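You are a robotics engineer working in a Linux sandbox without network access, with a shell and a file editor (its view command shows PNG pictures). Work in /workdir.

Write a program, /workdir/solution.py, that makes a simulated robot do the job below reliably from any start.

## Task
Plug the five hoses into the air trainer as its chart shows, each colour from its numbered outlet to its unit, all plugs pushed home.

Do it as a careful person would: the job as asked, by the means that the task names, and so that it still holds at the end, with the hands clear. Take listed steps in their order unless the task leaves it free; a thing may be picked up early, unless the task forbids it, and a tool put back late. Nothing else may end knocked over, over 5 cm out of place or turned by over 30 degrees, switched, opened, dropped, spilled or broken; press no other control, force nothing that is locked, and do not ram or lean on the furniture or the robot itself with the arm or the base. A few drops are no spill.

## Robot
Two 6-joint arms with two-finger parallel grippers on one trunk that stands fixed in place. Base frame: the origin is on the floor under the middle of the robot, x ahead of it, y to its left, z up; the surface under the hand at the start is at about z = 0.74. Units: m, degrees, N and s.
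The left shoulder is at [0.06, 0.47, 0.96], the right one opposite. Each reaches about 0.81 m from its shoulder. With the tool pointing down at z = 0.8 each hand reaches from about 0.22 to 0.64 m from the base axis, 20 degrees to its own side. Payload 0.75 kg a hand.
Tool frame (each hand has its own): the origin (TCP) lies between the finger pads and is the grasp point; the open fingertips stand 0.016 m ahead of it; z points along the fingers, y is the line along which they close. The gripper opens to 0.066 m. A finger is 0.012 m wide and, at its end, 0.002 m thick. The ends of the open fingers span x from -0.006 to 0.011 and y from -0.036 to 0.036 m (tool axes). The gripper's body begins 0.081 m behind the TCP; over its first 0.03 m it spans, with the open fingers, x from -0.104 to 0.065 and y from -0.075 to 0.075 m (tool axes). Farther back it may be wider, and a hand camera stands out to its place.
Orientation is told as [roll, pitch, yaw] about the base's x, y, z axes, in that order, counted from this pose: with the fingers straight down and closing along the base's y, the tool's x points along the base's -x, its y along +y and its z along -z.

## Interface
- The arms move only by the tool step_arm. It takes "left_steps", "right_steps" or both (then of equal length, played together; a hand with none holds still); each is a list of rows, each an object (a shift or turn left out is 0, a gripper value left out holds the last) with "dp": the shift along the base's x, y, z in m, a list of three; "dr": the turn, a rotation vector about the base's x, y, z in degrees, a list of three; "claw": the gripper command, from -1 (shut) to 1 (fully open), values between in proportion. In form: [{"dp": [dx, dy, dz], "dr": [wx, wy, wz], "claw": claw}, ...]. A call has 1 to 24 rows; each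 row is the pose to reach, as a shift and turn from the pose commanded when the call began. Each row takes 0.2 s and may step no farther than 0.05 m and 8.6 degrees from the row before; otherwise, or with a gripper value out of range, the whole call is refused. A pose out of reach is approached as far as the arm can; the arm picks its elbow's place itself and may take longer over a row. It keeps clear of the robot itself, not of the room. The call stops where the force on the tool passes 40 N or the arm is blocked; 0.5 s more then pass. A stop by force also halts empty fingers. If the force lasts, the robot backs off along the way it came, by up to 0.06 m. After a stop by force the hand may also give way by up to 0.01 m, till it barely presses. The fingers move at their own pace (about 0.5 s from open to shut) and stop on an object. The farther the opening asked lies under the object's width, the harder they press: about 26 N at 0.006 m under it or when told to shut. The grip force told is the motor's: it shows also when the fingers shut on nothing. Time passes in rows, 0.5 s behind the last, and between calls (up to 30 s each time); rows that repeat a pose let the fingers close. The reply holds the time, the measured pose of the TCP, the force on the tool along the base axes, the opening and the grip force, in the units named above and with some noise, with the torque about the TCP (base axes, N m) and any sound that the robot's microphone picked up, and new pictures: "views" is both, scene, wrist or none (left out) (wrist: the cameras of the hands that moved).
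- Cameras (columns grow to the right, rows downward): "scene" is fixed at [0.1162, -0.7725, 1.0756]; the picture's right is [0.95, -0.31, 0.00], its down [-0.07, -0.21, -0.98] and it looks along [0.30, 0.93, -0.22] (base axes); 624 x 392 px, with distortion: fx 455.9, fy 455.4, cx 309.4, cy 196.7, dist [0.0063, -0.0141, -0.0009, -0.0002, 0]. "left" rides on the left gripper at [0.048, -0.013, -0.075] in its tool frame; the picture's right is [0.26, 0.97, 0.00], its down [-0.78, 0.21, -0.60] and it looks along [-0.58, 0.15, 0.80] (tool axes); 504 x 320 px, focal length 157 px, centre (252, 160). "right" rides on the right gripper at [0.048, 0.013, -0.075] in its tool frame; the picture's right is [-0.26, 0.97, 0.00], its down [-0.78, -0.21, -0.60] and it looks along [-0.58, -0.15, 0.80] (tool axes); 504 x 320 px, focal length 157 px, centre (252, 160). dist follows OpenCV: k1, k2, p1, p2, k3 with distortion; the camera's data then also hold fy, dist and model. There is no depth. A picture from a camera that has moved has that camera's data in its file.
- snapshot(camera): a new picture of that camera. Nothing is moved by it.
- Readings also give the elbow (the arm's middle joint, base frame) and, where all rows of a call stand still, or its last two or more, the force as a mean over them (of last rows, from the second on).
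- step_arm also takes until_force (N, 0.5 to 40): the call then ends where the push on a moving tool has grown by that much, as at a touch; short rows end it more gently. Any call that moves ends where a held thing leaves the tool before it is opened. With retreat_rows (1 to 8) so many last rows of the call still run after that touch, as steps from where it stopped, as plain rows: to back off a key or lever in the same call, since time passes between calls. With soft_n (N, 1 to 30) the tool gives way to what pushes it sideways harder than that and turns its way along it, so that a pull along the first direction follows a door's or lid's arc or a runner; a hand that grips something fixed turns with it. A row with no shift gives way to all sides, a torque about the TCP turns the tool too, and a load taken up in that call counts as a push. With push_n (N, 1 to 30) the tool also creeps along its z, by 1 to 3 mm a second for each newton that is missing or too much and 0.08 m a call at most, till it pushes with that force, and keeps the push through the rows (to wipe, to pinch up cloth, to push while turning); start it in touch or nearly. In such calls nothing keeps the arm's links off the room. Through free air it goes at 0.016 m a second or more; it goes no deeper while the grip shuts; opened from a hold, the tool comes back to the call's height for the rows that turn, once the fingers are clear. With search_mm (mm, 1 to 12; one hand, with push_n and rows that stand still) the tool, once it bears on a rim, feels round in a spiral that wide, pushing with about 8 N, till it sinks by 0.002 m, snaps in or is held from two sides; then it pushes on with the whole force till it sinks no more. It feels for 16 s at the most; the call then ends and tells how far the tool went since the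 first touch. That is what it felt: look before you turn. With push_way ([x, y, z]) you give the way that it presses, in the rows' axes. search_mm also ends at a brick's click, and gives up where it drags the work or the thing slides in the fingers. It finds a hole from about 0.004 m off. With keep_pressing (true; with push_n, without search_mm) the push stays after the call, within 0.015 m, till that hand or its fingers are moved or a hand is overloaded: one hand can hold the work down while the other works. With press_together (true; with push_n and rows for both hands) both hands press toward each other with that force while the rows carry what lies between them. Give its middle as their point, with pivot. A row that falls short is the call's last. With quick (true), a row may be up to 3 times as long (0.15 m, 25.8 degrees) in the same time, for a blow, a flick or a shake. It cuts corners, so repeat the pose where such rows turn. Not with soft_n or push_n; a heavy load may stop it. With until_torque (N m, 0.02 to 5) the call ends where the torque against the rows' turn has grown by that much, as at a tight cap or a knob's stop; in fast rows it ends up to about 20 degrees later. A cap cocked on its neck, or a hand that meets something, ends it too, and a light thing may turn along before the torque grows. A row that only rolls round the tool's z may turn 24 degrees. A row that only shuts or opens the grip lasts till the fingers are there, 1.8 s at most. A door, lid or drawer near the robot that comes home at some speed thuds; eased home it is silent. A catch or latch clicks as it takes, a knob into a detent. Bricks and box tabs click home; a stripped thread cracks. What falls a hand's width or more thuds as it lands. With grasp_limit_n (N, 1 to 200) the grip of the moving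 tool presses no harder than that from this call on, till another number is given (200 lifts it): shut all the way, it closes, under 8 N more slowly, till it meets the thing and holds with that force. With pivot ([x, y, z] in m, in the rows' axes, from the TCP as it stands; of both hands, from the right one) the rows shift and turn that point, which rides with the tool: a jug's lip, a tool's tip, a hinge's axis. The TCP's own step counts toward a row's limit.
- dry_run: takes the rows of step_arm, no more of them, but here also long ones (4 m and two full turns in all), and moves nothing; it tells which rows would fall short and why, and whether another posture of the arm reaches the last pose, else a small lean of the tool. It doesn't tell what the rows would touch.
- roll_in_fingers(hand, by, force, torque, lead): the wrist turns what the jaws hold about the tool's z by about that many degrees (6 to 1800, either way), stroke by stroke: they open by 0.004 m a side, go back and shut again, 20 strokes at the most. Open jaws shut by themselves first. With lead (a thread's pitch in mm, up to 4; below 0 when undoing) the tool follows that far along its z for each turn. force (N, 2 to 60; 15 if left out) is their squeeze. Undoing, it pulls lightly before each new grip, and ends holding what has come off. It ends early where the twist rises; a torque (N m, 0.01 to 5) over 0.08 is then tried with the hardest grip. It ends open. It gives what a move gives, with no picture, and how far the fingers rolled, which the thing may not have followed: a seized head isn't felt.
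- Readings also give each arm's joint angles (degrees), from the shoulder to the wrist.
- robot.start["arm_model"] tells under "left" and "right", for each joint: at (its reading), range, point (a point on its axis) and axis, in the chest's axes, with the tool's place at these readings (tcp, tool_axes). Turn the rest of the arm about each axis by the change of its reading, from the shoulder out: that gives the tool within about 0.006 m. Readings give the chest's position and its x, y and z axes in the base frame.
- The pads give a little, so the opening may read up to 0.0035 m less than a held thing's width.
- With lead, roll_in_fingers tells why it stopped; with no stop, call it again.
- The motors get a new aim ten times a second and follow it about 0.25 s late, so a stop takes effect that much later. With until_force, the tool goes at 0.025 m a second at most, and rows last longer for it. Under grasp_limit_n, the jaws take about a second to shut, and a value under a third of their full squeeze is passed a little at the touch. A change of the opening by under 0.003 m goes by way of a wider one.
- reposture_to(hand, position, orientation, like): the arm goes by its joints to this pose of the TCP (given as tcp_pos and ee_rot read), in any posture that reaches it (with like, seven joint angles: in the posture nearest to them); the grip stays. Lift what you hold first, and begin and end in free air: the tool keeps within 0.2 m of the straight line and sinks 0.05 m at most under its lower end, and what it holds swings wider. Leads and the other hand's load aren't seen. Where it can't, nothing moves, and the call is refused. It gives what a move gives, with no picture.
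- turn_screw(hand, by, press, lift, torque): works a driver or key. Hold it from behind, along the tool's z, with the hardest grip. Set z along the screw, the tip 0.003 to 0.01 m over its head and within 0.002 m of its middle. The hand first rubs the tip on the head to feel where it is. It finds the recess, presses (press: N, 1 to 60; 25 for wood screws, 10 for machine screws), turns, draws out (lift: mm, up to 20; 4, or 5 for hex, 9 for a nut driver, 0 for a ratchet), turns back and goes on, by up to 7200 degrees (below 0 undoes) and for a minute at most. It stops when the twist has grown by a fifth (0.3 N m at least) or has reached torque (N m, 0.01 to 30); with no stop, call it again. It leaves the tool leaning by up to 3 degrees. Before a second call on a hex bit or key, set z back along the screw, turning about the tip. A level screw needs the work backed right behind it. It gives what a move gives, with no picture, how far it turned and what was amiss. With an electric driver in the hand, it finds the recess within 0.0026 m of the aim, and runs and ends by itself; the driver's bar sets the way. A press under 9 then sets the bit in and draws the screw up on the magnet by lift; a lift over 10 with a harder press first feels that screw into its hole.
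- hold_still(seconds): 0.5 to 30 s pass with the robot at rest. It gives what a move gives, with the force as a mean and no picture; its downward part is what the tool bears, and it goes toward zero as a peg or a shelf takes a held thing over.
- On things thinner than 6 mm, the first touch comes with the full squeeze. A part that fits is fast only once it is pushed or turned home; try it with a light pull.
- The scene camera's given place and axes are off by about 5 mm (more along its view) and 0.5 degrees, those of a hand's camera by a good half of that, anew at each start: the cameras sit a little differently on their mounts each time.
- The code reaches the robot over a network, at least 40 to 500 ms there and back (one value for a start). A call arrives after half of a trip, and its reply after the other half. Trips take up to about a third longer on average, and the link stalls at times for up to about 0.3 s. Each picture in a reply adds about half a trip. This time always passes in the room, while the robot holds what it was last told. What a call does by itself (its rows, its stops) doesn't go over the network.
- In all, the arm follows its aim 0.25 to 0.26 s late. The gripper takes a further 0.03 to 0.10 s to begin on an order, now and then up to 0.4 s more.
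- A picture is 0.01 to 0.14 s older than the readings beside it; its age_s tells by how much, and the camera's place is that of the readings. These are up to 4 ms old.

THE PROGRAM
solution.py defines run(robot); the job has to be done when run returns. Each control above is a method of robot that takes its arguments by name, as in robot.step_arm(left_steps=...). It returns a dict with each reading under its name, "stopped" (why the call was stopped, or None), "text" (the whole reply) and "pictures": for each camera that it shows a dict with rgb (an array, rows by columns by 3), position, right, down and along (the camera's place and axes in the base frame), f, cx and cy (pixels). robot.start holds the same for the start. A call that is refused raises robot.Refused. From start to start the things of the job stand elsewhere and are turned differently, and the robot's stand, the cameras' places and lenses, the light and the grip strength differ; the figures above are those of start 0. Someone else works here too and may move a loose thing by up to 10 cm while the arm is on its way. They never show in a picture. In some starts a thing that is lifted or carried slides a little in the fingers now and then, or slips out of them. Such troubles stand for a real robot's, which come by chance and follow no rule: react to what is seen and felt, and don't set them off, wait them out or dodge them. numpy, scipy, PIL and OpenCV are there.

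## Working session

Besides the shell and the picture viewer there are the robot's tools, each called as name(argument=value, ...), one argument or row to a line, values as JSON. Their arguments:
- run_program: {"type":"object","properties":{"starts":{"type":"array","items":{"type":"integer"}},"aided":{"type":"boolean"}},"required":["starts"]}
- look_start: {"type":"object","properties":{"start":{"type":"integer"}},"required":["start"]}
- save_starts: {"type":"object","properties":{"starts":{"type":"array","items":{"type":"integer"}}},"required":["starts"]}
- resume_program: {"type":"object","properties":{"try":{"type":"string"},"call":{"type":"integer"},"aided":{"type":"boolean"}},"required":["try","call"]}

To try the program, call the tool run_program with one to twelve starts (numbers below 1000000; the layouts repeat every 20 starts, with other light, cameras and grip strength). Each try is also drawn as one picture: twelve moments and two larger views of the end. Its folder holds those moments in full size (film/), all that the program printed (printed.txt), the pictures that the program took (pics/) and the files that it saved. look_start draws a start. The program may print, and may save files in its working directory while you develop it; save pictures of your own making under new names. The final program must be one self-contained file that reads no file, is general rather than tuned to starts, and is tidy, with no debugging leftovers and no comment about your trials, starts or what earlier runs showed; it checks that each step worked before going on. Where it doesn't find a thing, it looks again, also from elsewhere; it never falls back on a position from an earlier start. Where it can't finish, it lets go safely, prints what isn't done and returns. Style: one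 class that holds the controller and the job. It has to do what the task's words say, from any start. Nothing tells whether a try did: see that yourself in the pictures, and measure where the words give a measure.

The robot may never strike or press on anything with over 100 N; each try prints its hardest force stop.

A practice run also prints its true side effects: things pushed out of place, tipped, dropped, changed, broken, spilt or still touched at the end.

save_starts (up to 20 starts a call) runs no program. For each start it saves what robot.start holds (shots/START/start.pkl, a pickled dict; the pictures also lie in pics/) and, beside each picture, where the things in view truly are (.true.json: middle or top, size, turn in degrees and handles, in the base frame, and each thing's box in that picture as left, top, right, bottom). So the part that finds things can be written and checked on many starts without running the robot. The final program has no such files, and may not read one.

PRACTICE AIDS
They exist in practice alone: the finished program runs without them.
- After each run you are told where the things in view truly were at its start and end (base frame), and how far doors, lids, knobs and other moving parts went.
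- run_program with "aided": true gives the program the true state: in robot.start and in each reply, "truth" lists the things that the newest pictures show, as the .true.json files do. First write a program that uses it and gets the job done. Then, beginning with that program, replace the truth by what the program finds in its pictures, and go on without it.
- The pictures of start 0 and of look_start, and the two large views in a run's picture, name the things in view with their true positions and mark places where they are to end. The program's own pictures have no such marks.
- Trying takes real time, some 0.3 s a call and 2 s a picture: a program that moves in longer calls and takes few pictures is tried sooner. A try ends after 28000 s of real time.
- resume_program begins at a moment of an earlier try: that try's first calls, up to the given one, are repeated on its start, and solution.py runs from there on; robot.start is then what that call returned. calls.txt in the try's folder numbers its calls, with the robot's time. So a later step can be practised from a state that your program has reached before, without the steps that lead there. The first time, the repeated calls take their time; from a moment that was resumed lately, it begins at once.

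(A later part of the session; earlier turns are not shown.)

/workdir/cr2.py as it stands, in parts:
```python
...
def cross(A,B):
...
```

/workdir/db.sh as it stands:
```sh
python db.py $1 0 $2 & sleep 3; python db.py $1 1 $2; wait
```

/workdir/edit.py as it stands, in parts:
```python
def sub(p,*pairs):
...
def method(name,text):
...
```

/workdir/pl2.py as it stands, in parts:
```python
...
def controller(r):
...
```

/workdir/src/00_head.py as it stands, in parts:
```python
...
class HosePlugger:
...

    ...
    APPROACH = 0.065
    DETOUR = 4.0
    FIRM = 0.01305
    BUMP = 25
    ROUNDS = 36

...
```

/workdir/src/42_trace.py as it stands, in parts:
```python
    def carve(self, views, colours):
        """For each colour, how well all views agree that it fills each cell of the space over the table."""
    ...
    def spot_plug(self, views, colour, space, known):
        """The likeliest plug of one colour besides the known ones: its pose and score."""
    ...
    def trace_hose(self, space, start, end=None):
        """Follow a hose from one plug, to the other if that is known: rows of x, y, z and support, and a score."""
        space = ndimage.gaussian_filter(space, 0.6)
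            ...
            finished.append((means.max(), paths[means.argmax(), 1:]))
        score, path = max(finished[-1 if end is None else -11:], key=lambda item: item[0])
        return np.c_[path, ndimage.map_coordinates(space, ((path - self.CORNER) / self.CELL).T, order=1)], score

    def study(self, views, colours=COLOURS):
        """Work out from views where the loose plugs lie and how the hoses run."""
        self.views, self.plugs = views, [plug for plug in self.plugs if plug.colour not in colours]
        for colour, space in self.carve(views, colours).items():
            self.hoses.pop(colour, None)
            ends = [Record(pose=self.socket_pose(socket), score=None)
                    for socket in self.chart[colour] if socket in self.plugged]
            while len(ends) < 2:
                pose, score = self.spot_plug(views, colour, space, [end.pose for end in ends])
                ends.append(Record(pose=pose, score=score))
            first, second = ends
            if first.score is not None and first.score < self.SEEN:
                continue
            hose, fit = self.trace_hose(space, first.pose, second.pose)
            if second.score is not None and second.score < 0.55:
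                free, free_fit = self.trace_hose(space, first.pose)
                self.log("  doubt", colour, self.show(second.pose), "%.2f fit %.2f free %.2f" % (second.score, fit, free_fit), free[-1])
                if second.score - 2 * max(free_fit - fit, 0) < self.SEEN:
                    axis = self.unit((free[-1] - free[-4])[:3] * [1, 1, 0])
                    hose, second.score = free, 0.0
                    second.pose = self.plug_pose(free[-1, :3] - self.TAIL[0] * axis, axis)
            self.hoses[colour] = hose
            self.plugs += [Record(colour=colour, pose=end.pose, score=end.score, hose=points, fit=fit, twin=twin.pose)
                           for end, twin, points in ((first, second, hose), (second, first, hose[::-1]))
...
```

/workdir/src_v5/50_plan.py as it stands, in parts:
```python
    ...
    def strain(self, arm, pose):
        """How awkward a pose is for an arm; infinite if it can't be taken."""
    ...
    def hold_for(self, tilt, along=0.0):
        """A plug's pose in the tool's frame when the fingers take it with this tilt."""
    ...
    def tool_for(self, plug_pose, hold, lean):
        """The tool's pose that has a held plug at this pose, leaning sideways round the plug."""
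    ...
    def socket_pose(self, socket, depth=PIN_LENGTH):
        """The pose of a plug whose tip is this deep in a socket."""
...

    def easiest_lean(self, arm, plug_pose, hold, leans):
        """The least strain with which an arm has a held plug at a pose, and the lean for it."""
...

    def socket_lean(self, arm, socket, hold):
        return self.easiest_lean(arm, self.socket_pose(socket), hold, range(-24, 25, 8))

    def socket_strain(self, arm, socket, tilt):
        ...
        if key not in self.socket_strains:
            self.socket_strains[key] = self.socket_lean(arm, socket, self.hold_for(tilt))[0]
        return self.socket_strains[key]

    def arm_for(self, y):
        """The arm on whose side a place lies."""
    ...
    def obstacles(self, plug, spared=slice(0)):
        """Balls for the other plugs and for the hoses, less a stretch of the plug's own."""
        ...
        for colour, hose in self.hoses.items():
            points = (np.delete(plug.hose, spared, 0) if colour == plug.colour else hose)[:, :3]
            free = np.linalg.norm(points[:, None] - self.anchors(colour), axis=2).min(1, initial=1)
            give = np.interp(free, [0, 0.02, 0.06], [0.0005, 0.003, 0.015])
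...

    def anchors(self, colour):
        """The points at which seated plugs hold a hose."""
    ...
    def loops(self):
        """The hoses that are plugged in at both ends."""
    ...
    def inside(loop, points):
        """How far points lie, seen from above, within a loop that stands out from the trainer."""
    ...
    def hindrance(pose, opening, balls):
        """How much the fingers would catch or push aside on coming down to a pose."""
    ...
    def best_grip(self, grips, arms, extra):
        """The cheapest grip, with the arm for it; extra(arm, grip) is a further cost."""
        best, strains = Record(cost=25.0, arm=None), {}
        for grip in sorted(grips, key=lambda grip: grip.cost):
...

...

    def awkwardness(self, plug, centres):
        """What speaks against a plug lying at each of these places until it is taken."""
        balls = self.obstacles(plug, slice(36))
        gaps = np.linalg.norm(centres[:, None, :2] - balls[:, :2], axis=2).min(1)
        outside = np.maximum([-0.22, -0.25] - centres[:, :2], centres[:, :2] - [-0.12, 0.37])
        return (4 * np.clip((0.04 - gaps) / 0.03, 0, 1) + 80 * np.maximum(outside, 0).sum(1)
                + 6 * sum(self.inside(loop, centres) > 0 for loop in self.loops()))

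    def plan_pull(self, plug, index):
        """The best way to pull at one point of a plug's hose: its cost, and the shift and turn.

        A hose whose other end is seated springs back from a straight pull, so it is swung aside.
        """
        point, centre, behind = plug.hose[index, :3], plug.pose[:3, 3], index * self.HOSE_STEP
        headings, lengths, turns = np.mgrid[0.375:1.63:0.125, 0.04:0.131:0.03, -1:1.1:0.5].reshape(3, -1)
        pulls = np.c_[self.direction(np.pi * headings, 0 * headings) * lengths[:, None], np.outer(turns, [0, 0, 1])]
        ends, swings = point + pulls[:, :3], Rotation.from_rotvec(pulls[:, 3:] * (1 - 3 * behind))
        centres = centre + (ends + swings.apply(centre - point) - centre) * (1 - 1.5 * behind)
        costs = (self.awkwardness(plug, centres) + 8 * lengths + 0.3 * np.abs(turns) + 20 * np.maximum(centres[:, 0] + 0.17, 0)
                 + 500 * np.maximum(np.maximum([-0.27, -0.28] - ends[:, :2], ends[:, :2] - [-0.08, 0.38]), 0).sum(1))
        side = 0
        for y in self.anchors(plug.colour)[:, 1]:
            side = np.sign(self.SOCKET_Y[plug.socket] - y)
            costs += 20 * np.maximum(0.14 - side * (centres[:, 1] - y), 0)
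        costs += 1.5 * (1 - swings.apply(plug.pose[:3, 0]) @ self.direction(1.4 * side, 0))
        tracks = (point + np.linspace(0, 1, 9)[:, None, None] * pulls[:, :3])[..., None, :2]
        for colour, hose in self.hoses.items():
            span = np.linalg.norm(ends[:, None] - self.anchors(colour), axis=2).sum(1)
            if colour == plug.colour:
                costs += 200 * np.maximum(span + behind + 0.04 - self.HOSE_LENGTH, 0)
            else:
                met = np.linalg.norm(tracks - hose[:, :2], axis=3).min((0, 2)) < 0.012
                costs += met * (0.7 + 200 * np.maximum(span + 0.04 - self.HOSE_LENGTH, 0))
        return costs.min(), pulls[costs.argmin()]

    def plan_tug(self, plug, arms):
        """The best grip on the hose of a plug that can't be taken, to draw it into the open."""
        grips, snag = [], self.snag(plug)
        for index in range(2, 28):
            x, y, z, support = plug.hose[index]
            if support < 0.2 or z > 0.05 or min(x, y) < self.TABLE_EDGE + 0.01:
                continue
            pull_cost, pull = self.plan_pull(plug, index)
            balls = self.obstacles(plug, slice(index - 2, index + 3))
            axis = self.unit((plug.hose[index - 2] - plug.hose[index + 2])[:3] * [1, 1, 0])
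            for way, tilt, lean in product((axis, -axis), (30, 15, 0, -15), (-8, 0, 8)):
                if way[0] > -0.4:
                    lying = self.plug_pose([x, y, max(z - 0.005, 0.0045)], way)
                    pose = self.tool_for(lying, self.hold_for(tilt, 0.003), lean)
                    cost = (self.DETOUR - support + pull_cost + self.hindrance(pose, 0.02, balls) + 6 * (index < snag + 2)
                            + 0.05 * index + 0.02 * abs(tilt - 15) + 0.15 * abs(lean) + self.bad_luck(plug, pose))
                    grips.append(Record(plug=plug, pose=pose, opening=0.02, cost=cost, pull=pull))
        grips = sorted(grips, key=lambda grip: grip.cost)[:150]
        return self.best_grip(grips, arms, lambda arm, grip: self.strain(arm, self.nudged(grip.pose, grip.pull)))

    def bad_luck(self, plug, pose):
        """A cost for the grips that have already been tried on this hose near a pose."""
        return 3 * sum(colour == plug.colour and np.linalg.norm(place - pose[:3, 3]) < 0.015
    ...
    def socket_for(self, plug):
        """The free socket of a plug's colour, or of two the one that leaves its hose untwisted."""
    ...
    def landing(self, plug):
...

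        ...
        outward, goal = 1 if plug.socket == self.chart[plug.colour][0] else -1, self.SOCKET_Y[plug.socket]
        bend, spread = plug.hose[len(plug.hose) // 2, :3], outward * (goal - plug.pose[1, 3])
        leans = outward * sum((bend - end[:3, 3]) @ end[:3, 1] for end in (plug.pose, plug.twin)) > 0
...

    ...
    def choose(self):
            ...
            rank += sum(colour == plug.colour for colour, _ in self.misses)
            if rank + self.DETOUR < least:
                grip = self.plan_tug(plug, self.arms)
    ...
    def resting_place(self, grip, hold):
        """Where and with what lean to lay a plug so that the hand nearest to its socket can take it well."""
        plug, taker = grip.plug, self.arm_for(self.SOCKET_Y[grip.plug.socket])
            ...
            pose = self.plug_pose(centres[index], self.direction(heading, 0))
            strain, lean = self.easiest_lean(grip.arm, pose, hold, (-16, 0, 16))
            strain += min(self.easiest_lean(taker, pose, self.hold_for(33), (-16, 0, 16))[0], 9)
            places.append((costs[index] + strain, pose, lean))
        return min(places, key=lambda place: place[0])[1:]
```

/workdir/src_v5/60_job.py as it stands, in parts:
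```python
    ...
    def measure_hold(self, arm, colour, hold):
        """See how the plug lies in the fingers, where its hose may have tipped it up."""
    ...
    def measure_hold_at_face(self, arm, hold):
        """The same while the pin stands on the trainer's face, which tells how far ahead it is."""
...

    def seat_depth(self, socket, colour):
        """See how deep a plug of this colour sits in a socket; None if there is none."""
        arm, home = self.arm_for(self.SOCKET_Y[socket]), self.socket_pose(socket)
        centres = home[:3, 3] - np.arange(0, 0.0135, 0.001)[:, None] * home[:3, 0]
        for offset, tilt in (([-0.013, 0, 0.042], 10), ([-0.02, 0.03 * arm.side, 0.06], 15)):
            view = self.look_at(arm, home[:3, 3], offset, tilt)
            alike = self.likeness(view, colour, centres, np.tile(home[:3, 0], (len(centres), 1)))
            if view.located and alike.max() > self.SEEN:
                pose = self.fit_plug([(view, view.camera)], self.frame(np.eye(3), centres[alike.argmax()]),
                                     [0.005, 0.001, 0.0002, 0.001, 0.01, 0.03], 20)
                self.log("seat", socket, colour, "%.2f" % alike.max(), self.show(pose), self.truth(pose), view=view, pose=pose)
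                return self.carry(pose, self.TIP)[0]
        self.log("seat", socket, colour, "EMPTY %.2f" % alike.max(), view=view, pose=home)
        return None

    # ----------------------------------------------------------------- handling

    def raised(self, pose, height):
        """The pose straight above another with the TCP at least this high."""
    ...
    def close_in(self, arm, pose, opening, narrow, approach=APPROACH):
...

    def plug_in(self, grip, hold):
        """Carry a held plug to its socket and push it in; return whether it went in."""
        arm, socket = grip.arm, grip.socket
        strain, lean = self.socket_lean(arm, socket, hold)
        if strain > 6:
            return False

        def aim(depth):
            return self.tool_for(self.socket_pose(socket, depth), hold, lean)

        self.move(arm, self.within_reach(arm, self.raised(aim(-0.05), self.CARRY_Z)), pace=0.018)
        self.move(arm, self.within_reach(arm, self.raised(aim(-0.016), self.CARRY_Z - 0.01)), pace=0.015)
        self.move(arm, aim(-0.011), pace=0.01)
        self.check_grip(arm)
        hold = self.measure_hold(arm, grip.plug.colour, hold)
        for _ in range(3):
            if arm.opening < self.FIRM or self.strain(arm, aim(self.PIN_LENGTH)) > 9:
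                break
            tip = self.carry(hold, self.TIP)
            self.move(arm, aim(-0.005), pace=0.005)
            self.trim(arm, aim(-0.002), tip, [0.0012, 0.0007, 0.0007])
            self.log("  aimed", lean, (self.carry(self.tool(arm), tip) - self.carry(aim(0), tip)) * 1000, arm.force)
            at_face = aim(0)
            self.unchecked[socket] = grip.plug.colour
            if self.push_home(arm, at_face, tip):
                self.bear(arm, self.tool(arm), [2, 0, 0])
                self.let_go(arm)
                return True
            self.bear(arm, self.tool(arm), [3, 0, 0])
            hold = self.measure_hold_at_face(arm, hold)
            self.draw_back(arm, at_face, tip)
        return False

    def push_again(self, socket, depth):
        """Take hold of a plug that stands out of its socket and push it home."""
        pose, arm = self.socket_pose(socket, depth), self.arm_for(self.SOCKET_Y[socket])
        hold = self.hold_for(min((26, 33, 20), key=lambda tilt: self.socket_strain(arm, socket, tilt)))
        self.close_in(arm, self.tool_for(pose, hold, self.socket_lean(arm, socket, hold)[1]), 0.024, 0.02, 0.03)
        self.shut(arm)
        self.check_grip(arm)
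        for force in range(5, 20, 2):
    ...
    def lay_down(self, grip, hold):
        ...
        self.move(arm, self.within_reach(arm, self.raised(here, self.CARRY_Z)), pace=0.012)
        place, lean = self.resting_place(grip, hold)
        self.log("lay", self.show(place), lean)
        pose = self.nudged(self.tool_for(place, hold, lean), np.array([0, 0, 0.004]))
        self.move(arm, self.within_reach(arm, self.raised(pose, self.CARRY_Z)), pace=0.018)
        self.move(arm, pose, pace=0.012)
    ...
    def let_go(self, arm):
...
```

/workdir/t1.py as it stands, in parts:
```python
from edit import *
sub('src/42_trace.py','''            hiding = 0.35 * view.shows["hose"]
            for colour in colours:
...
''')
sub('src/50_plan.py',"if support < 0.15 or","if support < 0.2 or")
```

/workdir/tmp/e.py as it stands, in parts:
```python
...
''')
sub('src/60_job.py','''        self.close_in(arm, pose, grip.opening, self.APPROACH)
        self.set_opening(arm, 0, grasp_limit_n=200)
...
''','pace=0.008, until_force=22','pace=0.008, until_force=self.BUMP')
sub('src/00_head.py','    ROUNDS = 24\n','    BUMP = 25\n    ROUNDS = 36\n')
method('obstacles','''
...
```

```bash
cd /workdir; cat dev.py; cat det2.py | head -40; cat cr1.py; cat pl4.py; cat tg.py; (nohup sh db.sh all > tmp/db_all.txt 2>&1 &) ; sleep 8
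```

```text
import os
os.environ.setdefault('OMP_NUM_THREADS','1');os.environ.setdefault('OPENBLAS_NUM_THREADS','1')
from util import *
from types import SimpleNamespace as Record
from scipy.spatial.transform import Rotation as Rot
def source(): return ''.join(open(f).read() for f in sorted(glob.glob('/workdir/src/*.py')))
open('/workdir/tmp/built.py','w').write(source())
import sys;sys.path.insert(0,'/workdir/tmp')
from built import HosePlugger as H

class Run:
    def __init__(r,name):
        r.dir=glob.glob('/workdir/runs/'+name)[0];r.log,r.notes,r.views=pickle.load(open(r.dir+'/log.pkl','rb'))
        if r.log is None:
            r.log=[];f=open(r.dir+'/calls.pkl','rb')
            while f.peek(1): r.log.append(pickle.load(f))
        r.s=H.__new__(H);r.s.random=np.random.default_rng(0);r.s.plugged={};r.s.log=lambda *a,**k:None
    def view(r,i):
        s=r.s;d=r.views[i];o=r.log[i][2];v=Record(**d,index=i,image=o['pictures'][d['hand']]['rgb'].astype('f4'),truth=o.get('truth',[]),arm=Record(name=d['hand'],mount=d['mount']))
        free=1-s.finger_mask(v,v.mount)
        v.unhidden,v.clear=(cv2.erode(free,np.ones((k,k)),borderValue=0).astype('f4') for k in (3,7));s.classify(v);return v
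    def draw(r,i,poses=(),box=None,S=1):
        v=r.view(i);x0,y0,w,h=box or (0,0,504,320)
        c=cv2.resize(cv2.getRectSubPix(v.image,(w,h),(x0+(w-1)/2,y0+(h-1)/2)).astype('u1'),None,fx=S,fy=S,interpolation=cv2.INTER_CUBIC)
        for T in poses:
            for ol in r.s.plug_outlines(v,v.camera,T)[1:]:
                q=np.clip((ol-[x0,y0]+0.5)*S-0.5,-9999,9999);cv2.polylines(c,[cv2.convexHull((q*16).astype(np.int32))],True,(255,0,255),1,cv2.LINE_AA,4)
        return np.ascontiguousarray(c[::-1,::-1])
from top import *
import time
def truths(r,I):
    P=[]
    for i in I:
        o=r.views[i]['origin']
        for t in r.log[i][2].get('truth',[]):
            c=o+t['centre']
            if 'plug' in t['name'] and all(np.linalg.norm(c-q[1])>.004 for q in P) and not (c[0]>-.014 and abs(c[2]-.048)<.003): P.append((t['name'].split()[0],c,t['yaw']+90,t['tilt']-90))
    return P
COL=dict(red=(255,120,120),green=(0,255,0),blue=(0,255,255),yellow=(255,255,255),black=(255,0,255))
def overlay(r,v,plugs,hoses,S=1.4):
    im=np.ascontiguousarray(r.draw(v.index,[p.pose for p in plugs],(0,0,504,230),S)[::-1,::-1])
    for c,h in hoses.items():
        for q in (r.s.project(v,h)+.5)*S-.5:
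            if abs(q).max()<2000: cv2.circle(im,(int(q[0]*16),int(q[1]*16)),20,COL[c],-1,cv2.LINE_AA,4)
    return np.ascontiguousarray(im[::-1,::-1])

def analyse(r,I):
    s=r.s;V=[r.view(i) for i in I];s.plugged=V[0].plugged;sp=s.carve(V);plugs=[];ends={}
    for c in s.COLOURS:
        known=[s.socket_pose(k) for k,x in s.plugged.items() if x==c]
        while len(known)<2:
            p,sc=s.spot_plug(V,c,sp[c],known);known.append(p);plugs.append(Record(colour=c,pose=p,score=sc))
        ends[c]=known
    return V,sp,plugs,ends
if __name__=='__main__':
  for n in sys.argv[1:]:
    r=Run(n);s=r.s;seen=set();D=[]
    for I in surveys(r):
        V,sp,plugs,ends=analyse(r,I);T=truths(r,I);out=[]
        for p in plugs:
            d=min([np.linalg.norm(p.pose[:3,3]+.002*p.pose[:3,0]-t[1]) for t in T if t[0]==p.colour],default=1)*1000;D.append((d,p.score))
            key=(p.colour,*(p.pose[:2,3]*40).round(),d>5)
            if (d>5 or p.score<.4) and key not in seen: seen.add(key);out.append('%s %.2f d%.0f %s'%(p.colour,p.score,d,(p.pose[:3,3]*1000).round().astype(int)))
        if out: print(n[4:],I[0],'; '.join(out))
    print(n,len(D),np.percentile(D,[10,50,90],axis=0).T.round(2).ravel())
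"crossings in first surveys"
from pl2 import *
from itertools import combinations
RUNS='021_start20 021_start21 021_start22 021_start23 021_start24 019_start5 019_start6 021_start27 020_start8 019_start9 020_start10 021_start31 019_start12 021_start33 019_start14 020_start15 020_start16 021_start37 021_start38 020_start19'.split()
if __name__=='__main__':
  ims=[];L=[]
  for d in RUNS:
    r=Run(d);s=controller(r);V=[r.view(i) for i in surveys(r)[0]];s.study(V)
    for a,b in combinations(s.hoses,2):
        A,B=s.hoses[a],s.hoses[b];D=np.linalg.norm(A[:,None,:2]-B[:,:2],axis=2)
        if D.min()<.005:
            P=A[D.min(1)<.005,:3];c=(P.min(0)+P.max(0))/2
            G=np.mgrid[.07:-.07:-.0005,.07:-.07:-.0005,0:1][...,0].transpose(1,2,0)+[c[0],c[1],.006]
            v=max(V,key=lambda v:s.sample(v.clear,s.project(v,G)).mean()**8/np.linalg.norm(v.camera[:3,3]-c))
            im=s.sample(v.image,s.project(v,G));ims.append((im*140/np.median(im)).clip(0,255).astype('u1'));L.append('%d %s %s'%(int(d[9:])%20,a,b))
  mosaic(ims,6,'tmp/m.png',1,L)
"order the planner would take from the first survey (no physics)"
from pl2 import *
for d in sys.argv[1:]:
    r=Run(d);s=controller(r);s.study([r.view(i) for i in surveys(r)[0]]);out=[]
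    while s.plugs:
        g=s.choose()
        if not g: out.append('None');break
        c=g.plug.colour;out.append('%s%d%s(%.0f+%.0f)'%(c,g.plug.socket,'T' if g.pull is not None else 'r' if g.socket is None else '',[d for d,p in zip(s.drawbacks(),s.plugs) if p is g.plug][0],g.cost));s.plugs=[p for p in s.plugs if p.colour!=c];l,q=s.SOCKET_Y[s.chart[c]];K=np.array([[-.034,l],[-.055,l-.005],[-.14,.45*l+.55*q],[-.14,q+.03],[-.06,q],[-.034,q]]);u=np.linspace(0,5,46);s.hoses[c]=np.c_[np.interp(u,range(6),K[:,0]),np.interp(u,range(6),K[:,1]),np.interp(u,range(6),[.048,.046,.025,.025,.046,.048]),np.ones(46)];s.plugged.update({k:c for k in s.chart[c]})
    print(d,' '.join(out))
"tug outcomes"
from det2 import *
import re
for d in sys.argv[1:]:
    r=Run(d);S=surveys(r);txt=open(r.dir+'/dev.txt').read()
    for m in re.finditer(r'(\d+) TAKE (\w+) (\d) tug (\w+)\n(?:.*\n){0,3}?\d+   grip 0 0.02 \[(.*?)\] cost \S+ \[(.*?)\]',txt):
        k=int(m[1]);b=[x for x in S if x[0]<=k][-1];a=[x for x in S if x[0]>k]
        if not a: continue
        f=lambda I:' '.join('(%.0f %.0f h%.0f)'%(*t[1][:2]*1000,(t[2]+180)%360-180) for t in truths(r,I) if t[0]==m[2])
        p=np.array(m[5].split(),float);g=np.array(m[6].split(),float)
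        print(d[9:],k,m[2]+m[3],m[4][0],'at %.0f %.0f %.0f'%tuple(g),'by %.0f %.0f t%.0f'%(p[0]*1000,p[1]*1000,p[-1]*57),f(b),'->',f(a[0]))
```

```bash
cd /workdir; python pl2.py 021 22:200:15 33:200:15; free -m
```

```text
22:200:15 18.3s 0.7s ('yellow', 8, 'right', 'cost 1.1', 8, '(-87 -74 7 h20)', False)
33:200:15 16.2s 0.4s ('black', 7, 'right', 'cost 5.5', 'tug', '(-91 -134 9 h37)', array([-0.09,  0.09,  1.  ]))
               total        used        free      shared  buff/cache   available
Mem:            3984        1086        1911          13        1227        2898
Swap:              0           0           0
```

View /workdir/tmp/m.png

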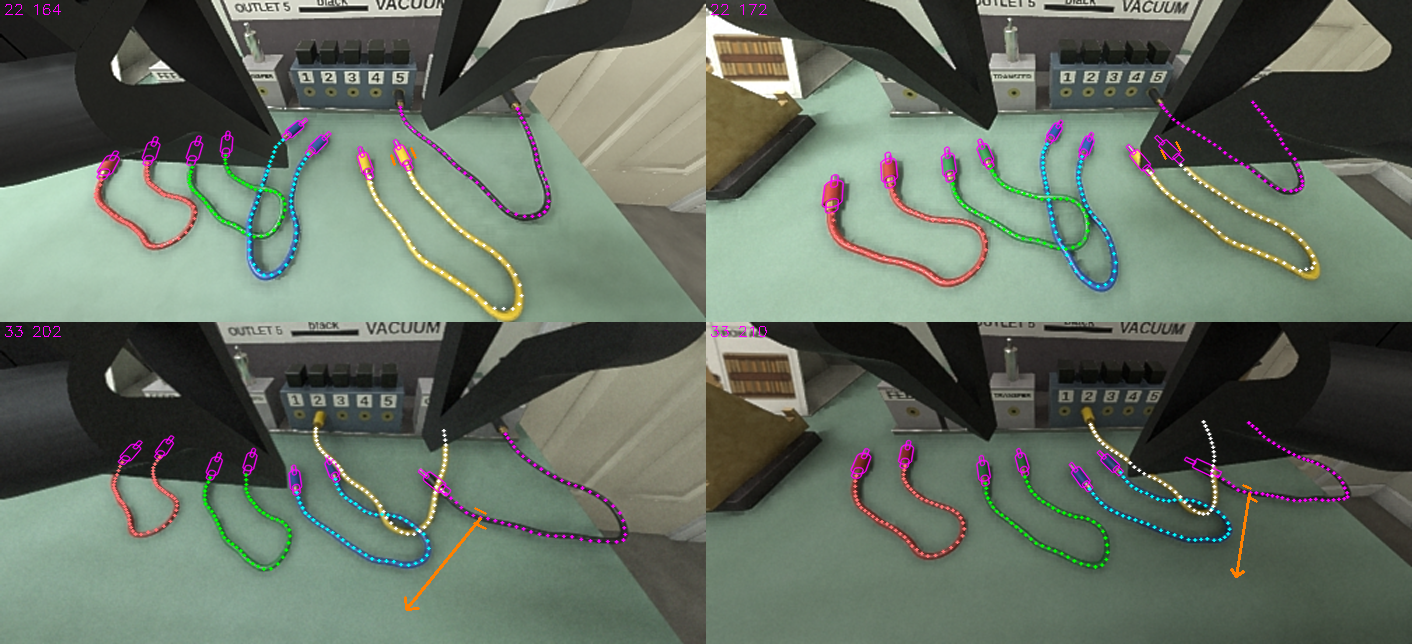

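```bash
cd /workdir; cat > tmp/e1.py <<'EOF'
import sys;sys.path.insert(0,'/workdir')
from edit import *
# hoses become plain points; support comes from the views
sub('src/42_trace.py',
'''if that is known: rows of x, y, z and support, and a score."""''','''if that is known: its score and its points."""''',
'''        score, path = max(finished[-1 if end is None else -11:], key=lambda item: item[0])
        return np.c_[path, ndimage.map_coordinates(space, ((path - self.CORNER) / self.CELL).T, order=1)], score
''','''        return max(finished[-1 if end is None else -11:], key=lambda item: item[0])

    def shown(self, colour, points):
        """How much the views, the near ones above all, show a colour at points (0 to 1)."""
        total, weights = 0.0, 5.0
        for view in self.views:
            pixels = self.project(view, points)
            weight = self.sample(view.clear, pixels) / ((points - view.camera[:3, 3]) ** 2).sum(1)
            total, weights = total + weight * self.sample(view.shows[colour], pixels), weights + weight
        return total / weights
''')
method('study','''
    def study(self, views, colours=COLOURS):
        """Work out from views how the hoses run and where the loose plugs lie; hidden ones score 0."""
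        self.views, self.plugs = views, [plug for plug in self.plugs if plug.colour not in colours]
        for colour, space in self.carve(views, colours).items():
            ends = [Record(pose=self.socket_pose(socket), score=1.0, loose=False)
                    for socket in self.chart[colour] if socket in self.plugged]
            while len(ends) < 2:
                pose, score = self.spot_plug(views, colour, space, [end.pose for end in ends])
                ends.append(Record(pose=pose, score=score * (score > self.SEEN), loose=True))
            first, second = sorted(ends, key=lambda end: -end.score)
            fit, hose = self.trace_hose(space, first.pose, second.pose)
            if second.score < 0.55:
                free_fit, free = self.trace_hose(space, first.pose)
                self.log("  doubt", colour, self.show(second.pose), "%.2f fit %.2f free %.2f" % (second.score, fit, free_fit), free[-1])
                if second.score - 2 * max(free_fit - fit, 0) < self.SEEN:
                    axis = self.unit((free[-1] - free[-4]) * [1, 1, 0])
                    hose, second.score = free, 0.0
                    second.pose = self.plug_pose(free[-1] - self.TAIL[0] * axis, axis)
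            self.hoses[colour] = hose
            self.plugs += [Record(colour=colour, pose=end.pose, score=end.score, hose=points, twin=twin.pose)
                           for end, twin, points in ((first, second, hose), (second, first, hose[::-1])) if end.loose]
''')
sub('src/50_plan.py',
'''            points = (np.delete(plug.hose, spared, 0) if colour == plug.colour else hose)[:, :3]
''','''            points = np.delete(plug.hose, spared, 0) if colour == plug.colour else hose
''',
'plug.hose[len(plug.hose) // 2, :3]','plug.hose[len(plug.hose) // 2]')
method('snag','''
    def course(self, plug, height):
        """A hose's line from socket to socket, with the ways along which its plugs are carried at some height."""
        def way(socket, pose):
            nose = self.carry(pose, [[0.006, 0, 0], [0.005, 0, 0]])
            return np.array([[0, self.SOCKET_Y[socket], height], [*nose[0, :2], height], nose[1]])

        other = sum(self.chart[plug.colour]) - plug.socket
        return plug.colour, np.vstack([way(plug.socket, plug.pose), plug.hose, way(other, plug.twin)[::-1]])

    def tangle(self, colour, line, other_colour, other_line):
        """How one course crosses another, seen from above.

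        It is wound if the two would end up twisted round each other, and threaded if its hose lies both
        over and under the other one. The places where it passes under are counted along the hose.
        """
        steps, others = np.diff(line, axis=0)[:, None], np.diff(other_line, axis=0)
        turns = np.cross(steps, others)[..., 2] + 1e-15
        shares = [np.cross(other_line[:-1] - line[:-1, None], step)[..., 2] / turns for step in (others, steps)]
        twist, over, under = 0, [], []
        for at in zip(*np.nonzero(np.all(np.floor(shares) == 0, 0))):
            x, y, z = line[at[0]] + shares[0][at] * steps[at[0], 0]
            other_z = other_line[at[1], 2] + shares[1][at] * others[at[1], 2]
            top = np.array([[x, y, max(z, other_z, 0.0095)]])
            above = (self.shown(colour, top) - self.shown(other_colour, top))[0] + 20 * (z - other_z)
            twist += np.sign(above * turns[at])
            if top[0, 2] < self.CARRY_Z:
                (over if above > 0 else under).append(max(at[0] - 2, 1))
        return Record(wound=abs(twist) > 1, threaded=bool(over and under), over=over, under=under)

    def tangles(self, plug):
        """How a plug's course crosses each of the loops."""
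        return [self.tangle(*self.course(plug, 1), colour, np.vstack([hose[0] * [0, 1, 1], hose, hose[-1] * [0, 1, 1]]))
                for colour, hose in self.hoses.items() if len(self.anchors(colour)) == 2]

    def snag(self, plug):
        """The last point of a plug's end of the hose that runs under a loop round which it would be wound; else 0."""
        reach = len(plug.hose) * (1 if len(self.anchors(plug.colour)) else 0.55)
        return max((index for tangle in self.tangles(plug) if tangle.wound
                    for index in tangle.under if index < reach), default=0)
''')
EOF
python tmp/e1.py; cat tmp/db_all.txt
cat > cr3.py <<'EOF'
"cr3.py RUN_startN[:call] ...: tangles at every survey"
from pl2 import *
from itertools import permutations
for d in sys.argv[1:]:
    d,*k=d.split(':');r=Run(d);s=controller(r);last=None
    for I in surveys(r):
        pl=r.views[I[0]]['plugged']
        if k and not int(k[0])<=I[0]<=int(k[-1])+12: continue
        s.plugged=pl;s.study([r.view(i) for i in I]);out=[]
        for p in s.plugs: p.socket=s.socket_for(p)
        for p in s.plugs:
            for c,t in zip([c for c in s.hoses if len(s.anchors(c))==2],s.tangles(p)):
                if t.over or t.under or t.wound: out.append('%s%d/%s%s o%s u%s'%(p.colour[:3],p.socket,c[:3],' WOUND'*int(t.wound),','.join(map(str,t.over)),','.join(map(str,t.under))))
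        P={p.colour:p for p in s.plugs}
        for a,b in permutations(P.values(),2):
            t=s.tangle(*s.course(a,1),*s.course(b,2))
            if t.threaded: out.append('%s<%s %s'%(a.colour[:3],b.colour[:3],'BAD' if t.wound else 'ok'))
        print(d[9:],I[0],len(pl),'; '.join(out),flush=True)
EOF
sh sm.sh 021
```

```text
021_start20: black9;black7;blue2;blue6;yellow8;lay;329 seat 8 yellow EMPTY 0.00;yellow8;yellow4;green0;green3;red5;619 seek red [-0.14  0.11  0.  ];619:red1-tug;651:red1-tug;690 seek red [-0.13  0.1   0.  ];690:red1-tug;728 seek red [-0.15  0.1   0.  ];728:red1-tug;768 seek red [-0.14  0.1   0.  ];768:red1-tug;red1;803 not located;
021_start21: black7;111 seek black [-0.07 -0.06  0.  ];black9;123 TROUBLE the fingers stand 0.0000 m apart and have no proper hold;black9;153 TROUBLE the fingers stand 0.0000 m apart and have no proper hold;black9;208 seat 9 black EMPTY 0.09;224:black9-tug;black9;259 not located;yellow8;yellow4;blue6;blue2;green3;green0;red5;red1;713 PUSH AGAIN 7 0.0130;
021_start22: black9;black7;142 PUSH AGAIN 7 0.0128;blue6;blue2;283 seek yellow [-0.12 -0.02  0.  ];yellow8;348 seek yellow [-0.11 -0.04  0.  ];yellow4;401:green3-tug;435:green0-tug;467:green3-tug;505:green0-None;508 TROUBLE the green plug isn't where it was seen;red5;red1;641 seek green [-0.2   0.11  0.  ];641:green0-tug;green0;677 not located;687 TROUBLE the fingers stand 0.0118 m apart and have no proper hold;707:green0-None;lay;722 TROUBLE the right hand was stopped: stopped in row 8 (right hand): the arm was blocked; the commanded pose is now the measured one;
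021_start23: black7;black9;yellow8;209 seek yellow [-0.13 -0.04  0.  ];209:yellow4-tug;248 seek yellow [-0.15 -0.03  0.  ];yellow4;blue6;blue2;green3;green0;503:red5-tug;534:red5-tug;547 TROUBLE the fingers stand 0.0000 m apart and have no proper hold;567:red5-tug;599:red5-tug;609 TROUBLE the fingers stand 0.0000 m apart and have no proper hold;628:red5-tug;631 not located;639 TROUBLE the fingers stand 0.0000 m apart and have no proper hold;658:red5-tug;661 not located;669 TROUBLE the fingers stand 0.0000 m apart and have no proper hold;689:red5-tug;692 not located;700 TROUBLE the fingers stand 0.0000 m apart and have no proper hold;720:red5-tug;732 TROUBLE something lies under the fingertips;red1;    self.log("TAKE", grip.plug.colour, grip.plug.socket, getattr(grip, "socket", "tug"), grip.arm.name);    if r.takes[-9:].count(r.takes[-1]) == 9: raise KeyError('dev stop');KeyError: 'dev stop';
021_start24: black9;black7;137 PUSH AGAIN 7 0.0128;yellow8;yellow4;green3;green0;red5;red1;484:blue2-tug;518:blue2-tug;558 seek blue [-0.07  0.    0.  ];blue2;lay;604 seek blue [-0.07 -0.02  0.  ];blue2;blue6;
021_start27: black9;black7;134 PUSH AGAIN 7 0.0127;yellow8;yellow4;lay;yellow4;lay;yellow4;blue6;blue2;green3;500 PUSH AGAIN 3 0.0083;green0;586:red5-tug;616:red5-None;lay;red5;red1;lay;red1;
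021_start31: black9;black7;yellow8;yellow4;blue6;blue2;350:green0-tug;380:green0-None;lay;416:green0-None;lay;green0;green3;red5;red1;
021_start33: yellow8;yellow4;black9;165 not located;217 not located;222 seek black [-0.2 -0.3  0. ];222:black7-tug;black7;green3;green0;426 seek blue [-0.07  0.01  0.  ];426:blue6-tug;466 seek blue [-0.2  -0.26  0.  ];blue6;526 seek blue [-0.2  -0.05  0.  ];526:blue2-tug;blue2;lay;blue2;red5;red1;745 PUSH AGAIN 0 0.0125;
021_start37: black9;62 TROUBLE the right hand was stopped: stopped in row 5 (right hand): the held thing left the tool; the commanded pose is now the measured one;yellow8;yellow4;green3;green0;black7;black9;lay;black9;blue6;blue2;red5;red1;
021_start38: black9;black7;133 PUSH AGAIN 7 0.0130;yellow8;yellow4;blue6;306 PUSH AGAIN 6 0.0130;blue2;green3;green0;516:red5-tug;548:red5-tug;580:red5-None;583 not located;lay;red5;677 seek red [-0.03 -0.03  0.  ];677:red1-tug;694 ['heard: pop'];red1;lay;750 seat 1 red EMPTY 0.02;761 seat 5 red EMPTY 0.01;red5;789 not located;lay;824:red1-None;red5;875 TROUBLE the red plug isn't where it was seen;red5;905 TROUBLE something lies under the fingertips;red5;966 seat 5 red EMPTY 0.24;red5;985 TROUBLE the red plug isn't where it was seen;red5;1004 TROUBLE the red plug isn't where it was seen;red5;1023 TROUBLE the red plug isn't where it was seen;red5;1043 TROUBLE the red plug isn't where it was seen;red5;1104 PUSH AGAIN 2 0.0130;
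```

```bash
cd /workdir; cat > tmp/e2.py <<'EOF'
import sys;sys.path.insert(0,'/workdir')
from edit import *
method('awkwardness','''
    def awkwardness(self, plug, centres):
        """What speaks against a plug lying at each of these places until it is taken.

        A loose hose slides along as a whole, so its other end must stay off the table's edge too.
        """
        balls = self.obstacles(plug, slice(36))
        gaps = np.linalg.norm(centres[:, None, :2] - balls[:, :2], axis=2).min(1)
        outside = np.maximum([-0.22, -0.25] - centres[:, :2], centres[:, :2] - [-0.12, 0.37])
        twins = plug.twin[0, 3] + centres[:, 0] - plug.pose[0, 3]
        return (4 * np.clip((0.04 - gaps) / 0.03, 0, 1) + 80 * np.maximum(outside, 0).sum(1)
                + 30 * np.maximum(-0.22 - twins, 0) + 6 * sum(self.inside(loop, centres) > 0 for loop in self.loops()))
''')
method('plan_pull','''
    def plan_pull(self, plug, index):
        """The best way to pull at one point of a plug's hose: its cost, and the shift and turn.

        A hose whose other end is seated springs back, so it is swung aside and farther than need be.
        """
        point, centre, behind = plug.hose[index], plug.pose[:3, 3], index * self.HOSE_STEP
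        anchors = self.anchors(plug.colour)
        headings, lengths, turns = np.array(list(product(
            np.pi * np.arange(0.25, 1.8, 0.125), (0.04, 0.07, 0.1, 0.13, 0.16),
            (-1, -0.5, 0, 0.5, 1) if len(anchors) else (0,)))).T
        pulls = np.c_[self.direction(headings, 0 * headings) * lengths[:, None], np.outer(turns, [0, 0, 1])]
        ends, swings = point + pulls[:, :3], Rotation.from_rotvec(pulls[:, 3:] * (1 - 3 * behind))
        moves = ends + swings.apply(centre - point) - centre
        centres, costs = centre + moves * (1 - 0.5 * behind), 8 * lengths + 0.3 * np.abs(turns)
        for anchor in anchors:
            side = np.sign(self.SOCKET_Y[plug.socket] - anchor[1])
            reach = centre + moves - self.unit(moves) * min(0.45 * behind, 0.05) - anchor
            centres = anchor + reach * np.minimum(0.19 / np.linalg.norm(reach, axis=1), 1)[:, None]
            costs += (20 * np.maximum(centres[:, 0] + 0.185, 0) + 20 * np.maximum(0.09 - side * reach[:, 1], 0)
                      + 1.5 * (1 - swings.apply(plug.pose[:3, 0]) @ self.direction(1.4 * side, 0)))
        outside = np.maximum([-0.27, -0.28] - ends[:, :2], ends[:, :2] - [-0.08, 0.38])
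        costs += self.awkwardness(plug, centres) + 500 * np.maximum(outside, 0).sum(1)
        tracks = (point + np.linspace(0, 1, 9)[:, None, None] * pulls[:, :3])[..., None, :2]
        for colour, hose in self.hoses.items():
            span = np.linalg.norm(ends[:, None] - self.anchors(colour), axis=2).sum(1)
            if colour == plug.colour:
                costs += 200 * np.maximum(span + behind + 0.04 - self.HOSE_LENGTH, 0)
            else:
                met = np.linalg.norm(tracks - hose[:, :2], axis=3).min((0, 2)) < 0.012
                costs += met * (0.7 + 200 * np.maximum(span + 0.04 - self.HOSE_LENGTH, 0))
        return costs.min(), pulls[costs.argmin()]
''')
method('plan_tug','''
    def plan_tug(self, plug, arms):
        """The best grip on the hose of a plug that can't be taken, to draw it into the open."""
        grips, snag, shown = [], self.snag(plug), self.shown(plug.colour, plug.hose)
        for index in range(2, 30):
            x, y, z = plug.hose[index]
            if shown[index] < self.SEEN or z > 0.05 or min(x, y) < self.TABLE_EDGE + 0.01:
                continue
            pull_cost, pull = self.plan_pull(plug, index)
            pull_cost += self.TUG - shown[index] + 0.05 * index + 6 * (index < snag + 2)
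            balls = self.obstacles(plug, slice(index - 2, index + 3))
            axis = self.unit((plug.hose[index - 2] - plug.hose[index + 2]) * [1, 1, 0])
            for way, tilt, lean in product((axis, -axis), (30, 15, 0, -15), (-8, 0, 8)):
                if way[0] > -0.4:
                    lying = self.plug_pose([x, y, max(z - 0.005, 0.0045)], way)
                    pose = self.tool_for(lying, self.hold_for(tilt, 0.003), lean)
                    cost = (pull_cost + self.hindrance(pose, 0.02, balls) + self.bad_luck(plug, pose)
                            + 0.02 * abs(tilt - 15) + 0.15 * abs(lean))
                    grips.append(Record(plug=plug, pose=pose, opening=0.02, cost=cost, pull=pull))
        grips = sorted(grips, key=lambda grip: grip.cost)[:150]
        return self.best_grip(grips, arms, lambda arm, grip: self.strain(arm, self.nudged(grip.pose, grip.pull)))
''')
sub('src/00_head.py','    DETOUR = 4.0\n','    DETOUR = 4.0\n    TUG = 7.0\n')
sub('src/50_plan.py','if rank + self.DETOUR < least:','if rank + self.TUG < least:','Record(cost=25.0, arm=None)','Record(cost=28.0, arm=None)')
EOF
python tmp/e2.py; cat tmp/db_all.txt; ps aux | grep db.py | head -3
```

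```text
agent    21491  0.0  0.0   4320  2636 ?        S    04:07   0:00 grep db.py
```

```bash
cd /workdir; cat lk.py; cat > tmp/e3.py <<'EOF'
import sys;sys.path.insert(0,'/workdir')
from edit import *
method('tool_for','''
    def tool_for(self, plug_pose, hold, lean, pitch=0.0):
        """The tool's pose that has a held plug at this pose, leaning sideways round it and pitched about its tip."""
        turn = Rotation.from_euler("yx", [pitch, lean], degrees=True).as_matrix()
        return plug_pose @ self.frame(turn, self.TIP - turn @ self.TIP) @ np.linalg.inv(hold)
''')
method('easiest_lean','''
    def easiest_angles(self, arm, plug_pose, hold, leans=(-16, 0, 16), pitches=(0,)):
        """The least strain with which an arm has a held plug at a pose, and the lean and pitch for it."""
        return min((self.strain(arm, self.tool_for(plug_pose, hold, lean, pitch))
                    + 0.3 * (lean / max(leans)) ** 2 + (pitch / 4) ** 2, (lean, pitch))
                   for lean, pitch in product(leans, pitches))
''')
method('socket_lean','''
    def socket_angles(self, arm, socket, hold, pitches=(0, -3, 3, -6, 6)):
        pose = self.socket_pose(socket, self.PIN_LENGTH + 0.001)
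        return self.easiest_angles(arm, pose, hold, range(-24, 25, 8), pitches)
''')
sub('src/50_plan.py','self.socket_lean(arm, socket, self.hold_for(tilt))[0]','self.socket_angles(arm, socket, self.hold_for(tilt), [0])[0]',
'''            strain, lean = self.easiest_lean(grip.arm, pose, hold, (-16, 0, 16))
            strain += min(self.easiest_lean(taker, pose, self.hold_for(33), (-16, 0, 16))[0], 9)
            places.append((costs[index] + strain, pose, lean))
        return min(places, key=lambda place: place[0])[1:]''',
'''            strain, angles = self.easiest_angles(grip.arm, pose, hold)
            strain += min(self.easiest_angles(taker, pose, self.hold_for(33))[0], 9)
            places.append((costs[index] + strain, self.tool_for(pose, hold, *angles)))
        return min(places, key=lambda place: place[0])[1]''',
'"""Where and with what lean to lay a plug so that','"""The tool\'s pose for laying a plug down so that')
sub('src/60_job.py','''        place, lean = self.resting_place(grip, hold)
        self.log("lay", self.show(place), lean)
        pose = self.nudged(self.tool_for(place, hold, lean), np.array([0, 0, 0.004]))
''','''        pose = self.nudged(self.resting_place(grip, hold), np.array([0, 0, 0.004]))
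        self.log("lay", self.show(pose @ hold))
''',
'''        self.close_in(arm, self.tool_for(pose, hold, self.socket_lean(arm, socket, hold)[1]), 0.024, 0.02, 0.03)
''','''        pose = self.tool_for(pose, hold, *self.socket_angles(arm, socket, hold, [0])[1])
        opening = 0.024 + 0.7 * (self.PIN_LENGTH - depth)
        self.close_in(arm, pose, opening, opening - 0.004, 0.03)
''')
method('plug_in','''
    def plug_in(self, grip, hold):
        """Carry a held plug to its socket and push it in; return whether it went in."""
        arm, socket, colour = grip.arm, grip.socket, grip.plug.colour
        strain, angles = self.socket_angles(arm, socket, hold)
        if strain > 7:
            return False

        def aim(depth):
            return self.tool_for(self.socket_pose(socket, depth), hold, *angles)

        self.move(arm, self.within_reach(arm, self.raised(aim(-0.05), self.CARRY_Z)), pace=0.018)
        self.move(arm, self.within_reach(arm, self.raised(aim(-0.016), self.CARRY_Z - 0.01)), pace=0.015)
        for _ in range(2):
            self.move(arm, aim(-0.011), pace=0.01)
            self.check_grip(arm)
            hold = self.measure_hold(arm, colour, hold)
            if self.strain(arm, aim(self.PIN_LENGTH)) < 9:
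                break
            strain, angles = self.socket_angles(arm, socket, hold)
            if strain > 9:
                return False
        for _ in range(3):
            if arm.opening < self.FIRM or self.strain(arm, aim(self.PIN_LENGTH)) > 9:
                break
            tip = self.carry(hold, self.TIP)
            self.move(arm, aim(-0.005), pace=0.005)
            self.trim(arm, aim(-0.002), tip, [0.0012, 0.0007, 0.0007])
            self.log("  aimed", angles, (self.carry(self.tool(arm), tip) - self.carry(aim(0), tip)) * 1000, arm.force)
            at_face = aim(0)
            self.unchecked[socket] = colour
            if self.push_home(arm, at_face, tip):
                self.bear(arm, self.tool(arm), [2, 0, 0])
                self.let_go(arm)
                return True
            self.bear(arm, self.tool(arm), [3, 0, 0])
            hold = self.measure_hold_at_face(arm, hold)
            self.draw_back(arm, at_face, tip)
        return False
''')
method('seat_depth','''
    def seat_depth(self, socket, colour):
        """See how deep a plug of this colour sits in a socket, where it may hang askew; None if there is none."""
        arm, home = self.arm_for(self.SOCKET_Y[socket]), self.socket_pose(socket)[:3, 3]
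        out, skew = np.mgrid[0:0.0135:0.001, -24:25:12].reshape(2, -1)
        axes = self.direction(out * skew, 0 * out)
        centres = home * [0, 1, 1] + (home[0] - out)[:, None] * axes
        for offset, tilt in (([-0.013, 0, 0.042], 10), ([-0.02, 0.03 * arm.side, 0.06], 15)):
            view = self.look_at(arm, home, offset, tilt)
            alike = self.likeness(view, colour, centres, axes) * (1 - 0.004 * np.abs(skew))
            if view.located and alike.max() > self.SEEN:
                guess = self.plug_pose(centres[alike.argmax()], axes[alike.argmax()])
                pose = self.fit_plug([(view, view.camera)], guess, [0.005, 0.001, 0.0002, 0.001, 0.01, 0.03], 20)
                self.log("seat", socket, colour, "%.2f" % alike.max(), self.show(pose), self.truth(pose), view=view, pose=pose)
                return self.carry(pose, self.TIP)[0]
        self.log("seat", socket, colour, "EMPTY %.2f" % alike.max(), view=view, pose=self.socket_pose(socket))
        return None
''')
EOF
python tmp/e3.py; sleep 300; cat tmp/db_all.txt; ps aux | grep db.py | head -3
```

```text
"lk.py run:call:colour:x:y ... likeness per view at the true pose + crops"
from pl2 import *
ims=[];L=[]
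for a in sys.argv[1:]:
    n,k,c,x,y=a.split(':');r=Run(n);s=controller(r);I=[i for i in surveys(r) if i[0]<=int(k)][-1];t=min((t for t in truths(r,I) if t[0]==c),key=lambda t:np.linalg.norm(t[1][:2]*1000-[int(x),int(y)]))
    V=[r.view(i) for i in I];ax=s.direction(np.radians(t[2]),0.);ax=max((ax,-ax),key=lambda ax:sum(s.likeness(v,c,t[1][None]-.002*ax,ax[None]) for v in V));C=t[1]-.002*ax
    for v in V:
        p=s.project(v,C[None])[0];l=s.likeness(v,c,C[None],ax[None])[0]
        f=lambda im:cv2.resize(cv2.getRectSubPix(im,(44,44),tuple(np.clip(p,0,500))),None,fx=4,fy=4,interpolation=cv2.INTER_NEAREST)[::-1,::-1].astype('u1')
        ims.append(np.vstack([f(v.image),f(255*np.dstack([v.shows['brass'],v.shows[c],v.shows['steel']]))]));L.append('%.2f d%.0f'%(l,1000*np.linalg.norm(v.camera[:3,3]-C)))
    s.plugged=V[0].plugged;s.log=lambda *a,**k:print(*a);s.study(V,[c]);print([(s.show(p.pose),round(p.score,2)) for p in s.plugs])
mosaic(ims,8,'tmp/m.png',1,L)
agent    21515  0.0  0.0   4320  2660 ?        S    04:12   0:00 grep db.py
```

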